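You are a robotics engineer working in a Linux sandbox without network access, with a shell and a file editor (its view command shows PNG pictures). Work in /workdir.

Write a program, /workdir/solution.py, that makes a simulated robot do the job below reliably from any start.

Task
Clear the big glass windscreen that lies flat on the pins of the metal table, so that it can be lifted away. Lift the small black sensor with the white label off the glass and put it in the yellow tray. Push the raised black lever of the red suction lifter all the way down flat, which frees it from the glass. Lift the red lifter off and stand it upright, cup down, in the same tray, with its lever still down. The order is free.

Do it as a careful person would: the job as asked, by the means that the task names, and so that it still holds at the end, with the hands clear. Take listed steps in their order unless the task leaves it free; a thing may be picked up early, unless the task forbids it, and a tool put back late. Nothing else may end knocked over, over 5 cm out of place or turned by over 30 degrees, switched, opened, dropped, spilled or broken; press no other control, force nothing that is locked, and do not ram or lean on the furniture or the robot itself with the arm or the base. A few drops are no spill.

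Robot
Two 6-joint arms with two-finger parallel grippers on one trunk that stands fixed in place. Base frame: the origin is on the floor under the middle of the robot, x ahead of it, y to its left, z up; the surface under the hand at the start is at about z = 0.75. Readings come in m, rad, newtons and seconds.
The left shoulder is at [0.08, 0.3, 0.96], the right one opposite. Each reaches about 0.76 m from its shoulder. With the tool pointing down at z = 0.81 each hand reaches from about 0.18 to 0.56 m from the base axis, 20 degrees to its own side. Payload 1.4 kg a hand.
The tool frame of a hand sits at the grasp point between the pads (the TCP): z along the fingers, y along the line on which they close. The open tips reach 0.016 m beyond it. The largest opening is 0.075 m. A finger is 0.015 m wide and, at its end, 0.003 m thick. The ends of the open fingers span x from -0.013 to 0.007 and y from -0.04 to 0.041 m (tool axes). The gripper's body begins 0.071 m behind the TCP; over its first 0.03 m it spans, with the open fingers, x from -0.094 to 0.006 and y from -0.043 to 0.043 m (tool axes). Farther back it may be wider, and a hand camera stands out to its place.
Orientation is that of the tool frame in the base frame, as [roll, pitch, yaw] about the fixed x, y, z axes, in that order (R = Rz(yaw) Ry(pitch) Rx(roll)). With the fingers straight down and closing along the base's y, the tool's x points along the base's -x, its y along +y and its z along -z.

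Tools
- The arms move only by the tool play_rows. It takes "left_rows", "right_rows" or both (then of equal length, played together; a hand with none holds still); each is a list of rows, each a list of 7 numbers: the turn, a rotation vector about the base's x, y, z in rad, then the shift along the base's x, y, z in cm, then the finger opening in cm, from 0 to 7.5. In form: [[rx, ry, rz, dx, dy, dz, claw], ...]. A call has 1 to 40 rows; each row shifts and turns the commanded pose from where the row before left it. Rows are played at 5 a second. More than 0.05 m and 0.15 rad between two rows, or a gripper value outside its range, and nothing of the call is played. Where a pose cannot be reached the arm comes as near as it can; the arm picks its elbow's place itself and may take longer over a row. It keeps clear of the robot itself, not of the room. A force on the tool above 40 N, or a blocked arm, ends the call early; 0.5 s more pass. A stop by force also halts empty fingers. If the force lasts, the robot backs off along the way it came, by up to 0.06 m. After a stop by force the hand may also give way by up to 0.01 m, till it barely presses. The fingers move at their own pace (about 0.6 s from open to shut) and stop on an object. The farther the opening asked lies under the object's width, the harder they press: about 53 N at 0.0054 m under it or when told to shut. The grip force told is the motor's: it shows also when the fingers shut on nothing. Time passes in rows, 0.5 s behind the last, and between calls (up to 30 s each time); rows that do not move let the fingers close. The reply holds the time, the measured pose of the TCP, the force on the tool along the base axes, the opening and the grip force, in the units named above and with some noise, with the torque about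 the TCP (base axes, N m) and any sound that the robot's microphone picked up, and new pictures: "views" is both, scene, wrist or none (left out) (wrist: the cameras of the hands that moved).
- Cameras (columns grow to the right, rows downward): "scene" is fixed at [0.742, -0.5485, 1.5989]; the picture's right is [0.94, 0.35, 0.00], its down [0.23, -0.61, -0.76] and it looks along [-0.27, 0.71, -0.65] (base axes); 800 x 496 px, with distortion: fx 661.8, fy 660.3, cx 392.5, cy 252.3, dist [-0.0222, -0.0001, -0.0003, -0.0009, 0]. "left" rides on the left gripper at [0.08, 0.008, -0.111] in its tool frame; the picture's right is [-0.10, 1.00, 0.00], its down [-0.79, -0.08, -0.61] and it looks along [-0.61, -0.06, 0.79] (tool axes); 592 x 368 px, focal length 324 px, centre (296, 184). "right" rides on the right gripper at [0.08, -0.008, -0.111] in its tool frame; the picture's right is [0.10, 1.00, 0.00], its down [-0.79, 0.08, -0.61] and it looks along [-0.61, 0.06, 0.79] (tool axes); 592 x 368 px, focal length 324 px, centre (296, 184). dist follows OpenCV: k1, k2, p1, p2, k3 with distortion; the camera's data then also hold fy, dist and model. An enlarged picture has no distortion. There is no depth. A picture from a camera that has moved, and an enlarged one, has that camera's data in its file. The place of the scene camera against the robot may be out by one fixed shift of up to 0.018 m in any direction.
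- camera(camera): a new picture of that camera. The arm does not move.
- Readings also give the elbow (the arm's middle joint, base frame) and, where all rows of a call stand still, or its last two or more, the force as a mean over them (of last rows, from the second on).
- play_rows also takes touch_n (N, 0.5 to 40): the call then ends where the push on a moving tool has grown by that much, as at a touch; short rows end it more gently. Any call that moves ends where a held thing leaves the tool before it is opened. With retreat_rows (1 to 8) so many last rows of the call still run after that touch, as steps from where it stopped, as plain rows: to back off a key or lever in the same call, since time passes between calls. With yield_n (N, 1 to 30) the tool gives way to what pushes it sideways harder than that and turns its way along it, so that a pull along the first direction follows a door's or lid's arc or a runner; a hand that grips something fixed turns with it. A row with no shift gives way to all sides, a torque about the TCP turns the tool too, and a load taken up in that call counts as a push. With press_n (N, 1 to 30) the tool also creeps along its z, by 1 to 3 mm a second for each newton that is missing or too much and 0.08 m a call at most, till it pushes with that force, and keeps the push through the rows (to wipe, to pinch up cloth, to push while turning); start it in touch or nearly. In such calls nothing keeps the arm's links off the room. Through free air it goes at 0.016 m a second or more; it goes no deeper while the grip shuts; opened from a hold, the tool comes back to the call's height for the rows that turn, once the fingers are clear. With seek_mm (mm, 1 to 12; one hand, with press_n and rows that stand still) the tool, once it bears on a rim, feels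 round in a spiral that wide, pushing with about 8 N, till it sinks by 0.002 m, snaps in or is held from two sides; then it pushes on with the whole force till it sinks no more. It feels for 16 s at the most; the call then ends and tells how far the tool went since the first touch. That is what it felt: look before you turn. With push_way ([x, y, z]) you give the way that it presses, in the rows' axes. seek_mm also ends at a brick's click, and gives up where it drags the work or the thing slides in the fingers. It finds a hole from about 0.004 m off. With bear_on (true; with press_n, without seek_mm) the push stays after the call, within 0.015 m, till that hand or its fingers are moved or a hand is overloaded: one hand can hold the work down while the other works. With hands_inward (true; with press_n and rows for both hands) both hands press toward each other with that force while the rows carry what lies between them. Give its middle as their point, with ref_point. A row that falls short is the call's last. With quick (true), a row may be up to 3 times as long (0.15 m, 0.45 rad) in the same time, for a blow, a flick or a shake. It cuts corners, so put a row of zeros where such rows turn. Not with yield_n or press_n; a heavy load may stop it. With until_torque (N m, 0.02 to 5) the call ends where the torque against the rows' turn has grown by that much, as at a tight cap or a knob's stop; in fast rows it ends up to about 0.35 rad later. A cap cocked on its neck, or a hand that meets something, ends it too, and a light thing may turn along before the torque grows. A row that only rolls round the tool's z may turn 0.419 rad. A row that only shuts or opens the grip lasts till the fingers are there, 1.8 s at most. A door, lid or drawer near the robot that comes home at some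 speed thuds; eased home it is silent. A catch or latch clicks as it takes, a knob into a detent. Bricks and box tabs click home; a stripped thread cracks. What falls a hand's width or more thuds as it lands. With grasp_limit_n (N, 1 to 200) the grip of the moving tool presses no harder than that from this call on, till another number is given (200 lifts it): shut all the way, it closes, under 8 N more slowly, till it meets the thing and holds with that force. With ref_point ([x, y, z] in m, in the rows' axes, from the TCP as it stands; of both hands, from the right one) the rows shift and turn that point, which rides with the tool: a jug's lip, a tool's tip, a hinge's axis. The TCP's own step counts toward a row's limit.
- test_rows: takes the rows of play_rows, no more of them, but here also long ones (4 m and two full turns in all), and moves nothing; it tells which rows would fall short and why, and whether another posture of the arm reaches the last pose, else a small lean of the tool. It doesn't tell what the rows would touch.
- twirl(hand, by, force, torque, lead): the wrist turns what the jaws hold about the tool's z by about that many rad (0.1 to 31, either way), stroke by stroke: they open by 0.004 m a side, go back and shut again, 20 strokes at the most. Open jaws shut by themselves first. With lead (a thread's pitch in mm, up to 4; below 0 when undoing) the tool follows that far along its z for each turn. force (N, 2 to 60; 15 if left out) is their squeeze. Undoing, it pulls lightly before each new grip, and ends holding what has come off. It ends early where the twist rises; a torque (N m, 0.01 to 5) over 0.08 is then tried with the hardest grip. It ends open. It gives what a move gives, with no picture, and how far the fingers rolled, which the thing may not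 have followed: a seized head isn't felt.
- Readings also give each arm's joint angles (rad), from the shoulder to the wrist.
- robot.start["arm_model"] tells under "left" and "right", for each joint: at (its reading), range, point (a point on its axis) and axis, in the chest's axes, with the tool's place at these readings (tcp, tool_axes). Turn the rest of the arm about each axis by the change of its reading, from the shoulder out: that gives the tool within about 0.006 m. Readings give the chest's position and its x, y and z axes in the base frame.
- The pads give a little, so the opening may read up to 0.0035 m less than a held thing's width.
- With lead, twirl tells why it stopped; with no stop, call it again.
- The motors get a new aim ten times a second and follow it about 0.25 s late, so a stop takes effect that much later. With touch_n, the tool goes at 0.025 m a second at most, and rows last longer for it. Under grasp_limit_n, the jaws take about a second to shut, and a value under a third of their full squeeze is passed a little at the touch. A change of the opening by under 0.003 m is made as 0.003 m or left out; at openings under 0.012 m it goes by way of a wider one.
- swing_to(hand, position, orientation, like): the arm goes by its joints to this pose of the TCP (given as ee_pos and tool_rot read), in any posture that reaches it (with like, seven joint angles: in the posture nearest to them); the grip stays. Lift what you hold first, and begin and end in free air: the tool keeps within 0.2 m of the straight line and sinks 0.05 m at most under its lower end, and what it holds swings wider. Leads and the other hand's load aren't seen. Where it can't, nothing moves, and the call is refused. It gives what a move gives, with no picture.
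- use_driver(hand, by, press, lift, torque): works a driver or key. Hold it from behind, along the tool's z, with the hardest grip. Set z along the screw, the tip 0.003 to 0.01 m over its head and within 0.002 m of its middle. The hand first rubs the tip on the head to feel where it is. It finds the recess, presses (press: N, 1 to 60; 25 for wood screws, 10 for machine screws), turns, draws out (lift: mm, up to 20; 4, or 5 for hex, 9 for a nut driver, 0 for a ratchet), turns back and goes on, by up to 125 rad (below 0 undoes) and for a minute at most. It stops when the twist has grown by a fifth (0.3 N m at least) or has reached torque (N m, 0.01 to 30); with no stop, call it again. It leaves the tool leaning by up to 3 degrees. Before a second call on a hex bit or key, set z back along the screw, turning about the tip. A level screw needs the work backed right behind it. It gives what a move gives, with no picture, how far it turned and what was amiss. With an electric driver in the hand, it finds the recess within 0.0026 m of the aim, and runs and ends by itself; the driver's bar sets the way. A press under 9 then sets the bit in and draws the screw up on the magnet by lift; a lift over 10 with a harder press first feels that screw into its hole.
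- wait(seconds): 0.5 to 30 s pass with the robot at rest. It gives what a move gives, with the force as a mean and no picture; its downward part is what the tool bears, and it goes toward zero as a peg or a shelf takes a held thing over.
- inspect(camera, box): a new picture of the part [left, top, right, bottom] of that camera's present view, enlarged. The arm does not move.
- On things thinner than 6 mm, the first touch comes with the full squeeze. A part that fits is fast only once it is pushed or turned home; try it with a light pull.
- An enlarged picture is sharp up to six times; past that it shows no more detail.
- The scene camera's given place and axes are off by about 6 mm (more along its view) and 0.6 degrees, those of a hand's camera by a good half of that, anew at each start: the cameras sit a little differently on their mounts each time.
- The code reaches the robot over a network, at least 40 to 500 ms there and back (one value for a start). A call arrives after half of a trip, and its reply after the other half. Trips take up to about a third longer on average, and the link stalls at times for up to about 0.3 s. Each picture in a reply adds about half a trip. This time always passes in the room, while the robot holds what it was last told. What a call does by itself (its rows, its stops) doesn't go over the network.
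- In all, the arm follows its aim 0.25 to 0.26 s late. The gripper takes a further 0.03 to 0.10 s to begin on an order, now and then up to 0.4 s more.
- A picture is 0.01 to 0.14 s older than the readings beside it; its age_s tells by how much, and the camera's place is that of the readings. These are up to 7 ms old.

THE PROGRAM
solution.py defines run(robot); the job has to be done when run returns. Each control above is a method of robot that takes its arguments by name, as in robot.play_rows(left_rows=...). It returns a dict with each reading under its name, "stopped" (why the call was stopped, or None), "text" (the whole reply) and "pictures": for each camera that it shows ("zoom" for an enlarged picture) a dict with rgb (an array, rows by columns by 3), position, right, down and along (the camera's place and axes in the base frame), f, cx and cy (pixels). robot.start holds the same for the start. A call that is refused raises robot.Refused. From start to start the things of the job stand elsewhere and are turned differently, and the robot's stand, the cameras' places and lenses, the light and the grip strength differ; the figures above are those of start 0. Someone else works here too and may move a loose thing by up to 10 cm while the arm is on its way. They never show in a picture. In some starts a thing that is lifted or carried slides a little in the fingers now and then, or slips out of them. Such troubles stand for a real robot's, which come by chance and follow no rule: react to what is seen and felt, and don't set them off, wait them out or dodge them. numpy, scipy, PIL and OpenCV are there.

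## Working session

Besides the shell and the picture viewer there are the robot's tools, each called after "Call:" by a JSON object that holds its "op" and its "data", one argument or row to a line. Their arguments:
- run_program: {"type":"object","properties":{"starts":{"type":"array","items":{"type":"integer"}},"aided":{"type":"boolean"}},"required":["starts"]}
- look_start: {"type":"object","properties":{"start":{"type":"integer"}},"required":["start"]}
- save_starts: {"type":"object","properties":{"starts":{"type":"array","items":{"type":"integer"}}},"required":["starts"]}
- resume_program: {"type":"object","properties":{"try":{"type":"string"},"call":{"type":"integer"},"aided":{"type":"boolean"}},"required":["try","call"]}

Start 0 reads:
time_s: 0.0
left_ee_pos: [0.3974, 0.2977, 0.884]
left_tool_rot: [-3.134, 0.005, 3.131]
left_force: [0.4, 0.2, -0.3]
left_ft_torque: [0.02, -0.01, 0.02]
left_gripper_width: 0.0749
left_grasp_force: 0.0
left_joint angles: [0.003, 0.464, 0.0, 1.634, 1.038, 1.564, -0.005]
left_elbow: [0.1978, 0.2989, 1.1961]
right_ee_pos: [0.3941, -0.3025, 0.8844]
right_tool_rot: [-3.136, -0.012, 3.142]
right_force: [-0.6, -0.1, -0.1]
right_ft_torque: [-0.01, 0.0, -0.02]
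right_gripper_width: 0.0749
right_grasp_force: 0.1
right_joint angles: [-0.005, 0.468, 0.0, 1.63, 1.056, 1.576, -0.005]
right_elbow: [0.1989, -0.3008, 1.1961]
chest position: [-0.0, 0.0, 0.96]
chest axes: [[1.0, 0.0, 0.0], [0.0, 1.0, 0.0], [0.0, 0.0, 1.0]]
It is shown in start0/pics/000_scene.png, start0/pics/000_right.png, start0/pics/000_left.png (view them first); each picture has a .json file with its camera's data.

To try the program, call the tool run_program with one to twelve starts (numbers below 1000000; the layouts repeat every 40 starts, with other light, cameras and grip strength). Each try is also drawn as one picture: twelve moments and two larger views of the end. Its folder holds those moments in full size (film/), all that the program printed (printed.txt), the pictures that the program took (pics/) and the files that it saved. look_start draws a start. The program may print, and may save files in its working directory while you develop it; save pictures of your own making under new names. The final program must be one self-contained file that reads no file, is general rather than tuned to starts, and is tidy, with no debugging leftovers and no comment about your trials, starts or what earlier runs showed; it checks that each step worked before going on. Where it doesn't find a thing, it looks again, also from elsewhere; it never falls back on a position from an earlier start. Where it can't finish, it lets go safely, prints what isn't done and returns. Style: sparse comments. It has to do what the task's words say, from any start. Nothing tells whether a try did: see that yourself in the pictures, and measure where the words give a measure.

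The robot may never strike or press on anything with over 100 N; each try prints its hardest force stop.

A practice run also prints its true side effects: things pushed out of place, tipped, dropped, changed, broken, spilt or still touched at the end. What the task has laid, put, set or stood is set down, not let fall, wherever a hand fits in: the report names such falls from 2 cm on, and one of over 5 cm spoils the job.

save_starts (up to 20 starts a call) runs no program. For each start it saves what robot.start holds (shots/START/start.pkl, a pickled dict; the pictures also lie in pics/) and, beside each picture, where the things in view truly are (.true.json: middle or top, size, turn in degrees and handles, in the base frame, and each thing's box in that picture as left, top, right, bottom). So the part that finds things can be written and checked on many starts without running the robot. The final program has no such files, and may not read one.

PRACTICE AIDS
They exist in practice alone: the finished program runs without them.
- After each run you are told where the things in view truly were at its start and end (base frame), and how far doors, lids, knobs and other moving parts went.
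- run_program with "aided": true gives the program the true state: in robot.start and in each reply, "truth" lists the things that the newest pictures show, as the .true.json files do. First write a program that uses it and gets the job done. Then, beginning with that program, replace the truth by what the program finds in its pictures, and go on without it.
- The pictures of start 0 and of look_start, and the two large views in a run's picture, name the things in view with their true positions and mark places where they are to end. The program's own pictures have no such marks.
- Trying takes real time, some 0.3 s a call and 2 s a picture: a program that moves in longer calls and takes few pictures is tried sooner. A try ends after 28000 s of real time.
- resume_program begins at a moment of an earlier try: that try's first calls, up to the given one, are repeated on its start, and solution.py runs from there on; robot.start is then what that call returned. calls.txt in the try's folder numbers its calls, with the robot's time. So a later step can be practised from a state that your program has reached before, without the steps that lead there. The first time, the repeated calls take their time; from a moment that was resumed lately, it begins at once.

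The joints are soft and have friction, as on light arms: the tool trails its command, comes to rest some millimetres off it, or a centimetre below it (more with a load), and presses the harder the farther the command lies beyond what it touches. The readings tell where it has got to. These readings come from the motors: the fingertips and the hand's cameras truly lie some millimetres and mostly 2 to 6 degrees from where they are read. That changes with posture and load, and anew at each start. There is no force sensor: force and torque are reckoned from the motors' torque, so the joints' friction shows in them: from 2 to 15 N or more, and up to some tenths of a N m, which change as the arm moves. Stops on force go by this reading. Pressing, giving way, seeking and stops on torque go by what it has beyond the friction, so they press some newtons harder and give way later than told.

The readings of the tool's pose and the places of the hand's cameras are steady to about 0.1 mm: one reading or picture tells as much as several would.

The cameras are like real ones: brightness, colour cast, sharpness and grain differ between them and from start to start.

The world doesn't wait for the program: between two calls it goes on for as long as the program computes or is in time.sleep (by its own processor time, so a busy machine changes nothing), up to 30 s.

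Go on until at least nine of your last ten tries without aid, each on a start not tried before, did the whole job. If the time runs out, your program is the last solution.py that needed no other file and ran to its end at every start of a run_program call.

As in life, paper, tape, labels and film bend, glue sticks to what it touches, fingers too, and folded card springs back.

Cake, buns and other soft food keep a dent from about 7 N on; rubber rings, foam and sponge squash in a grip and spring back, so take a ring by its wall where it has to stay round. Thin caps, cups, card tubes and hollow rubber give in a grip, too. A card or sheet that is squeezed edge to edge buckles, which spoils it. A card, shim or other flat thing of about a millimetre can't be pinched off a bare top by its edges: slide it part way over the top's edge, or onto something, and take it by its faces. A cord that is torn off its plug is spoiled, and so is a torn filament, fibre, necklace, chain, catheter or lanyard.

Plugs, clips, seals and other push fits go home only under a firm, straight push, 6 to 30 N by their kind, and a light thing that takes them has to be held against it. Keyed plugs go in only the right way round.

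```bash
cd /workdir; ls -laR . | head -50; cat start0/pics/*.json; nproc; python3 -c "import cv2, scipy, numpy, sys; print(cv2.__version__, scipy.__version__, numpy.__version__, sys.version)"
```

```text
.:
total 16
drwxr-xr-x  4 agent agent 4096 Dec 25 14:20 .
drwxr-xr-x 22 root  root  4096 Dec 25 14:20 ..
drwxr-xr-x  2 agent agent 4096 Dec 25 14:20 pics
drwxr-xr-x  3 agent agent 4096 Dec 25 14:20 start0

./pics:
total 8
drwxr-xr-x 2 agent agent 4096 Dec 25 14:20 .
drwxr-xr-x 4 agent agent 4096 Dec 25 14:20 ..

./start0:
total 12
drwxr-xr-x 3 agent agent 4096 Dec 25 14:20 .
drwxr-xr-x 4 agent agent 4096 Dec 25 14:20 ..
drwxr-xr-x 2 agent agent 4096 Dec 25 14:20 pics

./start0/pics:
total 1120
drwxr-xr-x 2 agent agent   4096 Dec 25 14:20 .
drwxr-xr-x 3 agent agent   4096 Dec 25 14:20 ..
-rw-r--r-- 1 agent agent    200 Jan  1  1970 000_left.json
-rw-r--r-- 1 agent agent 308042 Jan  1  1970 000_left.png
-rw-r--r-- 1 agent agent    197 Jan  1  1970 000_right.json
-rw-r--r-- 1 agent agent 223301 Jan  1  1970 000_right.png
-rw-r--r-- 1 agent agent    277 Jan  1  1970 000_scene.json
-rw-r--r-- 1 agent agent 586191 Jan  1  1970 000_scene.png
{"position": [0.3166, 0.3071, 0.9948], "right": [0.1071, 0.9942, -0.0048], "down": [0.7831, -0.0814, 0.6165], "along": [0.6125, -0.0698, -0.7874], "f": 323.9, "cx": 296.0, "cy": 184.0, "age_s": 0.063}{"position": [0.3149, -0.31, 0.9957], "right": [-0.0988, 0.9952, -0.0023], "down": [0.7944, 0.0802, 0.602], "along": [0.5992, 0.0576, -0.7985], "f": 323.9, "cx": 296.0, "cy": 184.0, "age_s": 0.092}{"position": [0.742, -0.5485, 1.5989], "right": [0.9366, 0.3505, 0.0], "down": [0.228, -0.6092, -0.7595], "along": [-0.2662, 0.7113, -0.6505], "f": 661.8, "cx": 392.5, "cy": 252.3, "fy": 660.3, "dist": [-0.0222, -0.0001, -0.0003, -0.0009, 0], "model":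 "radial", "age_s": 0.077}2
4.12.0 1.16.1 2.3.5 3.13.15 (main, Aug  5 2026, 12:25:43) [GCC 15.3.0]
```

View /workdir/start0/pics/000_scene.png

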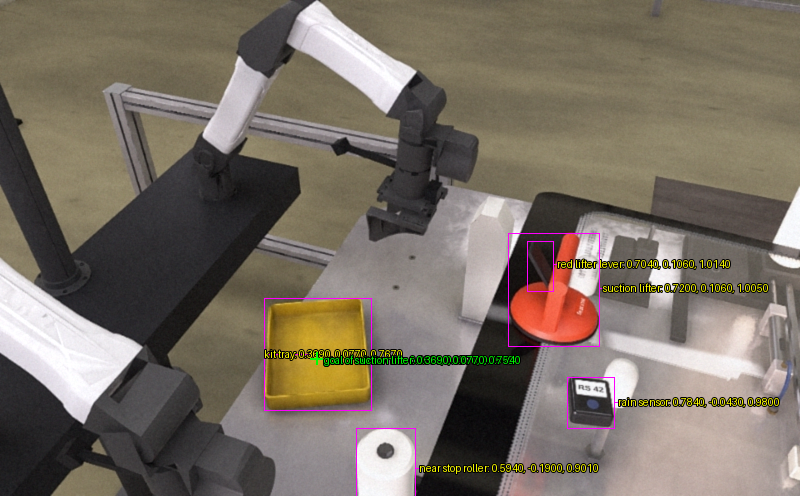

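View /workdir/start0/pics/000_right.png

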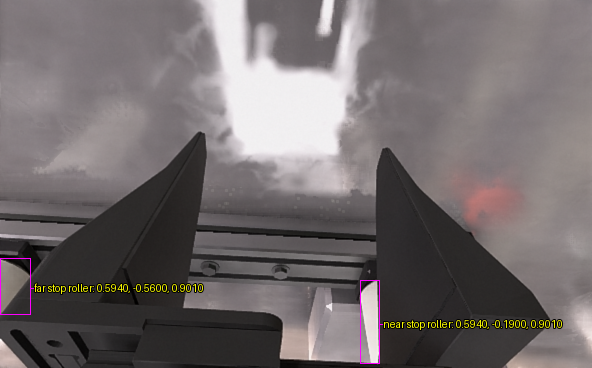

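View /workdir/start0/pics/000_left.png

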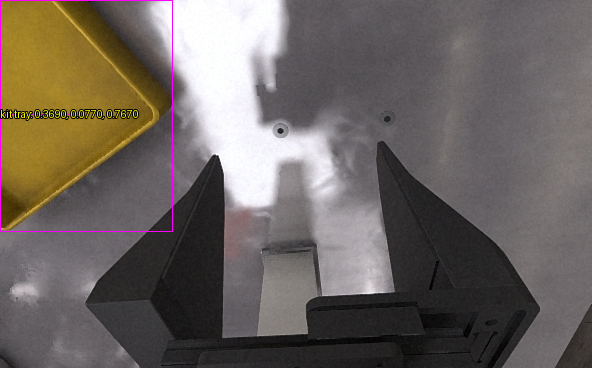

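Call:
{"op": "save_starts", "data": {
  "starts": [0,1,2,3,4,5,6,7,8,9,10,11,12,13,14,15,16,17,18,19]
}}

```text
shots/0: start.pkl, pics/000_scene.true.json, pics/000_right.true.json, pics/000_left.true.json
shots/1: start.pkl, pics/000_scene.true.json, pics/000_right.true.json, pics/000_left.true.json
shots/2: start.pkl, pics/000_scene.true.json, pics/000_right.true.json, pics/000_left.true.json
shots/3: start.pkl, pics/000_scene.true.json, pics/000_right.true.json, pics/000_left.true.json
shots/4: start.pkl, pics/000_scene.true.json, pics/000_right.true.json, pics/000_left.true.json
shots/5: start.pkl, pics/000_scene.true.json, pics/000_right.true.json, pics/000_left.true.json
shots/6: start.pkl, pics/000_scene.true.json, pics/000_right.true.json, pics/000_left.true.json
start 7: the simulator could not run this start; take another
shots/8: start.pkl, pics/000_scene.true.json, pics/000_right.true.json, pics/000_left.true.json
shots/9: start.pkl, pics/000_scene.true.json, pics/000_right.true.json, pics/000_left.true.json
shots/10: start.pkl, pics/000_scene.true.json, pics/000_right.true.json, pics/000_left.true.json
shots/11: start.pkl, pics/000_scene.true.json, pics/000_right.true.json, pics/000_left.true.json
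shots/12: start.pkl, pics/000_scene.true.json, pics/000_right.true.json, pics/000_left.true.json
shots/13: start.pkl, pics/000_scene.true.json, pics/000_right.true.json, pics/000_left.true.json
shots/14: start.pkl, pics/000_scene.true.json, pics/000_right.true.json, pics/000_left.true.json
shots/15: start.pkl, pics/000_scene.true.json, pics/000_right.true.json, pics/000_left.true.json
shots/16: start.pkl, pics/000_scene.true.json, pics/000_right.true.json, pics/000_left.true.json
shots/17: start.pkl, pics/000_scene.true.json, pics/000_right.true.json, pics/000_left.true.json
shots/18: start.pkl, pics/000_scene.true.json, pics/000_right.true.json, pics/000_left.true.json
shots/19: start.pkl, pics/000_scene.true.json, pics/000_right.true.json, pics/000_left.true.json
```

Call:
{"op": "look_start", "data": {
  "start": 1
}}

```text
time_s: 0.0
left_ee_pos: [0.3027, 0.3017, 0.8866]
left_tool_rot: [3.138, -0.012, -3.142]
left_force: [0.4, 0.4, 0.2]
left_ft_torque: [-0.01, 0.02, -0.02]
left_gripper_width: 0.0751
left_grasp_force: 0.1
left_joint angles: [-0.005, 0.136, 0.0, 2.061, 0.956, 1.574, -0.005]
left_elbow: [0.1159, 0.3, 1.222]
right_ee_pos: [0.3992, -0.2997, 0.8847]
right_tool_rot: [3.135, 0.011, -3.14]
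right_force: [-0.2, 0.0, -0.4]
right_ft_torque: [0.01, 0.03, 0.0]
right_gripper_width: 0.0751
right_grasp_force: 0.1
right_joint angles: [-0.002, 0.466, 0.0, 1.628, 1.038, 1.564, -0.005]
right_elbow: [0.199, -0.3, 1.1959]
chest position: [-0.0, -0.0, 0.9598]
chest axes: [[1.0, 0.0, 0.0], [0.0, 1.0, 0.0], [0.0, 0.0, 1.0]]
pictures: runs/002_start1/pics/000_scene.png, runs/002_start1/pics/000_right.png, runs/002_start1/pics/000_left.png
```

```bash
cd /workdir; ls shots/0 shots/0/pics; cat shots/0/pics/*.true.json; echo; python3 -c "
import pickle
d=pickle.load(open('shots/0/start.pkl','rb'))
for k,v in d.items():
    if k=='pictures':
        for c,p in v.items(): print(c,{a:(b if a!='rgb' else b.shape) for a,b in p.items()})
    else: print(k,':',v)
"
```

```text
shots/0:
pics
start.pkl

shots/0/pics:
000_left.json
000_left.png
000_left.true.json
000_right.json
000_right.png
000_right.true.json
000_scene.json
000_scene.png
000_scene.true.json
{"time_s": 0.0, "things": [{"name": "rain sensor", "centre": [0.784, -0.043, 0.98], "size": [0.046, 0.056, 0.022], "yaw": 12.0, "tilt": 4, "foot_top_z": [0.966, 0.993]}, {"name": "kit tray", "top": [0.369, 0.077, 0.754], "size": [0.192, 0.152], "yaw": -63.0}, {"name": "red lifter lever", "centre": [0.704, 0.106, 1.014], "handles": [[0.682, 0.11, 1.046]], "moves": "turns", "axis": [0.0, 1.0, -0.1], "pivot": [0.72, 0.104, 0.992], "now": 51.9, "shut_open": [0.0, 52.0]}, {"name": "suction lifter", "centre": [0.72, 0.106, 1.005], "size": [0.118, 0.118, 0.097], "yaw": -90.0, "tilt": 6, "foot_top_z": [0.951, 1.059], "handles": [[0.72, 0.109, 1.042]]}, {"name": "near stop roller", "centre": [0.594, -0.19, 0.901], "moves": "turns", "axis": [0.0, 0.0, 1.0], "pivot": [0.594, -0.19, 0.812], "now": 0.0, "shut_open": [0.0, 360.0]}, {"name": "kit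 tray", "centre": [0.369, 0.077, 0.767], "size": [0.2, 0.16, 0.035], "yaw": -63.0, "tilt": 0, "foot_top_z": [0.75, 0.785], "box": [0, 0, 172, 231]}, {"name": "far stop roller", "centre": [0.594, -0.56, 0.901], "moves": "turns", "axis": [0.0, 0.0, 1.0], "pivot": [0.594, -0.56, 0.812], "now": 0.0, "shut_open": [0.0, 360.0]}]}{"time_s": 0.0, "things": [{"name": "rain sensor", "centre": [0.784, -0.043, 0.98], "size": [0.046, 0.056, 0.022], "yaw": 12.0, "tilt": 4, "foot_top_z": [0.966, 0.993]}, {"name": "kit tray", "top": [0.369, 0.077, 0.754], "size": [0.192, 0.152], "yaw": -63.0}, {"name": "red lifter lever", "centre": [0.704, 0.106, 1.014], "handles": [[0.682, 0.11, 1.046]], "moves": "turns", "axis": [0.0, 1.0, -0.1], "pivot": [0.72, 0.104, 0.992], "now": 51.9, "shut_open": [0.0, 52.0]}, {"name": "suction lifter", "centre": [0.72, 0.106, 1.005], "size": [0.118, 0.118, 0.097], "yaw": -90.0, "tilt": 6, "foot_top_z": [0.951, 1.059], "handles": [[0.72, 0.109, 1.042]]}, {"name": "near stop roller", "centre": [0.594, -0.19, 0.901], "moves": "turns", "axis": [0.0, 0.0, 1.0], "pivot": [0.594, -0.19, 0.812], "now": 0.0, "shut_open": [0.0, 360.0], "box": [360, 280, 379, 363]}, {"name": "kit tray", "centre": [0.369, 0.077, 0.767], "size": [0.2, 0.16, 0.035], "yaw": -63.0, "tilt": 0, "foot_top_z": [0.75, 0.785]}, {"name": "far stop roller", "centre": [0.594, -0.56, 0.901], "moves": "turns", "axis": [0.0, 0.0, 1.0], "pivot": [0.594, -0.56, 0.812], "now": 0.0, "shut_open": [0.0, 360.0], "box": [0, 258, 30, 314]}]}{"time_s": 0.0, "things": [{"name": "rain sensor", "centre": [0.784, -0.043, 0.98], "size": [0.046, 0.056, 0.022], "yaw": 12.0, "tilt": 4, "foot_top_z": [0.966, 0.993], "box": [567, 377, 614, 428]}, {"name": "kit tray", "top": [0.369, 0.077, 0.754], "size": [0.192, 0.152], "yaw":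 -63.0}, {"name": "red lifter lever", "centre": [0.704, 0.106, 1.014], "handles": [[0.682, 0.11, 1.046]], "moves": "turns", "axis": [0.0, 1.0, -0.1], "pivot": [0.72, 0.104, 0.992], "now": 51.9, "shut_open": [0.0, 52.0], "box": [527, 241, 553, 291]}, {"name": "suction lifter", "centre": [0.72, 0.106, 1.005], "size": [0.118, 0.118, 0.097], "yaw": -90.0, "tilt": 6, "foot_top_z": [0.951, 1.059], "handles": [[0.72, 0.109, 1.042]], "box": [508, 233, 599, 346]}, {"name": "near stop roller", "centre": [0.594, -0.19, 0.901], "moves": "turns", "axis": [0.0, 0.0, 1.0], "pivot": [0.594, -0.19, 0.812], "now": 0.0, "shut_open": [0.0, 360.0], "box": [356, 428, 415, 511]}, {"name": "kit tray", "centre": [0.369, 0.077, 0.767], "size": [0.2, 0.16, 0.035], "yaw": -63.0, "tilt": 0, "foot_top_z": [0.75, 0.785], "box": [264, 298, 371, 410]}, {"name": "far stop roller", "centre": [0.594, -0.56, 0.901], "moves": "turns", "axis": [0.0, 0.0, 1.0], "pivot": [0.594, -0.56, 0.812], "now": 0.0, "shut_open": [0.0, 360.0]}]}
stopped : None
text : time_s: 0.0
left_ee_pos: [0.3974, 0.2977, 0.884]
left_tool_rot: [-3.134, 0.005, 3.131]
left_force: [0.4, 0.2, -0.3]
left_ft_torque: [0.02, -0.01, 0.02]
left_gripper_width: 0.0749
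left_grasp_force: 0.0
left_joint angles: [0.003, 0.464, 0.0, 1.634, 1.038, 1.564, -0.005]
left_elbow: [0.1978, 0.2989, 1.1961]
right_ee_pos: [0.3941, -0.3025, 0.8844]
right_tool_rot: [-3.136, -0.012, 3.142]
right_force: [-0.6, -0.1, -0.1]
right_ft_torque: [-0.01, 0.0, -0.02]
right_gripper_width: 0.0749
right_grasp_force: 0.1
right_joint angles: [-0.005, 0.468, 0.0, 1.63, 1.056, 1.576, -0.005]
right_elbow: [0.1989, -0.3008, 1.1961]
chest position: [-0.0, 0.0, 0.96]
chest axes: [[1.0, 0.0, 0.0], [0.0, 1.0, 0.0], [0.0, 0.0, 1.0]]
time_s : 0.0
left_ee_pos : [0.3974, 0.2977, 0.884]
left_tool_rot : [-3.134, 0.005, 3.131]
left_force : [0.4, 0.2, -0.3]
left_ft_torque : [0.02, -0.01, 0.02]
left_gripper_width : 0.0749
left_grasp_force : 0.0
left_joint angles : [0.003, 0.464, 0.0, 1.634, 1.038, 1.564, -0.005]
left_elbow : [0.1978, 0.2989, 1.1961]
right_ee_pos : [0.3941, -0.3025, 0.8844]
right_tool_rot : [-3.136, -0.012, 3.142]
right_force : [-0.6, -0.1, -0.1]
right_ft_torque : [-0.01, 0.0, -0.02]
right_gripper_width : 0.0749
right_grasp_force : 0.1
right_joint angles : [-0.005, 0.468, 0.0, 1.63, 1.056, 1.576, -0.005]
right_elbow : [0.1989, -0.3008, 1.1961]
chest position : [-0.0, 0.0, 0.96]
chest axes : [[1.0, 0.0, 0.0], [0.0, 1.0, 0.0], [0.0, 0.0, 1.0]]
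scene {'position': array([ 0.742 , -0.5485,  1.5989]), 'right': array([0.9366, 0.3505, 0.    ]), 'down': array([ 0.228 , -0.6092, -0.7595]), 'along': array([-0.2662,  0.7113, -0.6505]), 'f': 661.8, 'cx': 392.5, 'cy': 252.3, 'fy': 660.3, 'dist': array([-0.0222, -0.0001, -0.0003, -0.0009,  0.    ]), 'model': 'radial', 'age_s': 0.077, 'rgb': (496, 800, 3)}
right {'position': array([ 0.3149, -0.31  ,  0.9957]), 'right': array([-0.0988,  0.9952, -0.0023]), 'down': array([0.7944, 0.0802, 0.602 ]), 'along': array([ 0.5992,  0.0576, -0.7985]), 'f': 323.9, 'cx': 296.0, 'cy': 184.0, 'age_s': 0.092, 'rgb': (368, 592, 3)}
left {'position': array([0.3166, 0.3071, 0.9948]), 'right': array([ 0.1071,  0.9942, -0.0048]), 'down': array([ 0.7831, -0.0814,  0.6165]), 'along': array([ 0.6125, -0.0698, -0.7874]), 'f': 323.9, 'cx': 296.0, 'cy': 184.0, 'age_s': 0.063, 'rgb': (368, 592, 3)}
arm_model : {'left': {'at': [0.00401, 0.46461, 0.0, 1.63345, 1.03865, 1.56434, -0.00576], 'range': [[-2.58309, 3.01942], [-1.53589, 2.05949], [0.0, 0.0], [0.03491, 3.05433], [-1.53589, 1.53589], [0.03491, 3.10669], [-2.05949, 2.05949]], 'point': [[0.06, 0.3, -0.0409], [0.08, 0.2999, 0.0], [0.08, 0.2999, 0.0], [0.1983, 0.2994, 0.236], [0.4402, 0.2985, 0.1646], [0.4801, 0.2983, 0.0908], [0.4407, 0.2983, 0.0553]], 'axis': [[0.0, 0.0, -1.0], [0.004, 1.0, 0.0], [0.0, 0.0, 0.0], [0.004, 1.0, 0.0], [0.004, 1.0, 0.0], [1.0, -0.004, 0.0049], [-0.0049, 0.0065, 1.0]], 'slides': [False, False, False, False, False, False, False], 'tcp': [0.3974, 0.2978, -0.0759], 'tool_axes': [[-0.9999, 0.0097, -0.0049], [0.0098, 0.9999, -0.0064], [0.0049, -0.0065, -1.0]]}, 'right': {'at': [-0.00471, 0.46827, 0.0, 1.63049, 1.0554, 1.57551, -0.00541], 'range': [[-2.58309, 3.01942], [-1.53589, 2.05949], [0.0, 0.0], [0.03491, 3.05433], [-1.53589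, 1.53589], [0.03491, 3.10669], [-2.05949, 2.05949]], 'point': [[0.06, -0.3, -0.0409], [0.08, -0.3001, 0.0], [0.08, -0.3001, 0.0], [0.1992, -0.3006, 0.2356], [0.441, -0.3018, 0.164], [0.4796, -0.302, 0.0895], [0.4397, -0.302, 0.0547]], 'axis': [[0.0, 0.0, 1.0], [0.0047, 1.0, 0.0], [0.0, 0.0, 0.0], [0.0047, 1.0, 0.0], [0.0047, 1.0, 0.0], [-0.9999, 0.0047, 0.0125], [-0.0125, -0.0047, -0.9999]], 'slides': [False, False, False, False, False, False, False], 'tcp': [0.394, -0.3026, -0.0757], 'tool_axes': [[-0.9999, -0.0007, 0.0125], [-0.0008, 1.0, -0.0047], [-0.0125, -0.0047, -0.9999]]}}
```

View /workdir/runs/002_start1/pics/000_scene.png

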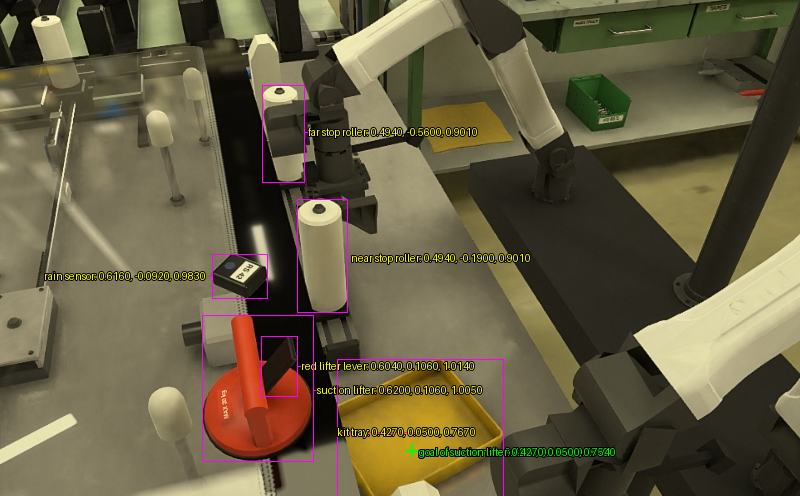

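Call:
{"op": "save_starts", "data": {
  "starts": [20,21,22,23,24,25,26,27,28,29,30,31,32,33,34,35,36,37,38,39]
}}

```text
shots/20: start.pkl, pics/000_scene.true.json, pics/000_right.true.json, pics/000_left.true.json
shots/21: start.pkl, pics/000_scene.true.json, pics/000_right.true.json, pics/000_left.true.json
shots/22: start.pkl, pics/000_scene.true.json, pics/000_right.true.json, pics/000_left.true.json
shots/23: start.pkl, pics/000_scene.true.json, pics/000_right.true.json, pics/000_left.true.json
shots/24: start.pkl, pics/000_scene.true.json, pics/000_right.true.json, pics/000_left.true.json
shots/25: start.pkl, pics/000_scene.true.json, pics/000_right.true.json, pics/000_left.true.json
shots/26: start.pkl, pics/000_scene.true.json, pics/000_right.true.json, pics/000_left.true.json
shots/27: start.pkl, pics/000_scene.true.json, pics/000_right.true.json, pics/000_left.true.json
shots/28: start.pkl, pics/000_scene.true.json, pics/000_right.true.json, pics/000_left.true.json
shots/29: start.pkl, pics/000_scene.true.json, pics/000_right.true.json, pics/000_left.true.json
shots/30: start.pkl, pics/000_scene.true.json, pics/000_right.true.json, pics/000_left.true.json
shots/31: start.pkl, pics/000_scene.true.json, pics/000_right.true.json, pics/000_left.true.json
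shots/32: start.pkl, pics/000_scene.true.json, pics/000_right.true.json, pics/000_left.true.json
shots/33: start.pkl, pics/000_scene.true.json, pics/000_right.true.json, pics/000_left.true.json
shots/34: start.pkl, pics/000_scene.true.json, pics/000_right.true.json, pics/000_left.true.json
shots/35: start.pkl, pics/000_scene.true.json, pics/000_right.true.json, pics/000_left.true.json
shots/36: start.pkl, pics/000_scene.true.json, pics/000_right.true.json, pics/000_left.true.json
shots/37: start.pkl, pics/000_scene.true.json, pics/000_right.true.json, pics/000_left.true.json
shots/38: start.pkl, pics/000_scene.true.json, pics/000_right.true.json, pics/000_left.true.json
shots/39: start.pkl, pics/000_scene.true.json, pics/000_right.true.json, pics/000_left.true.json
```

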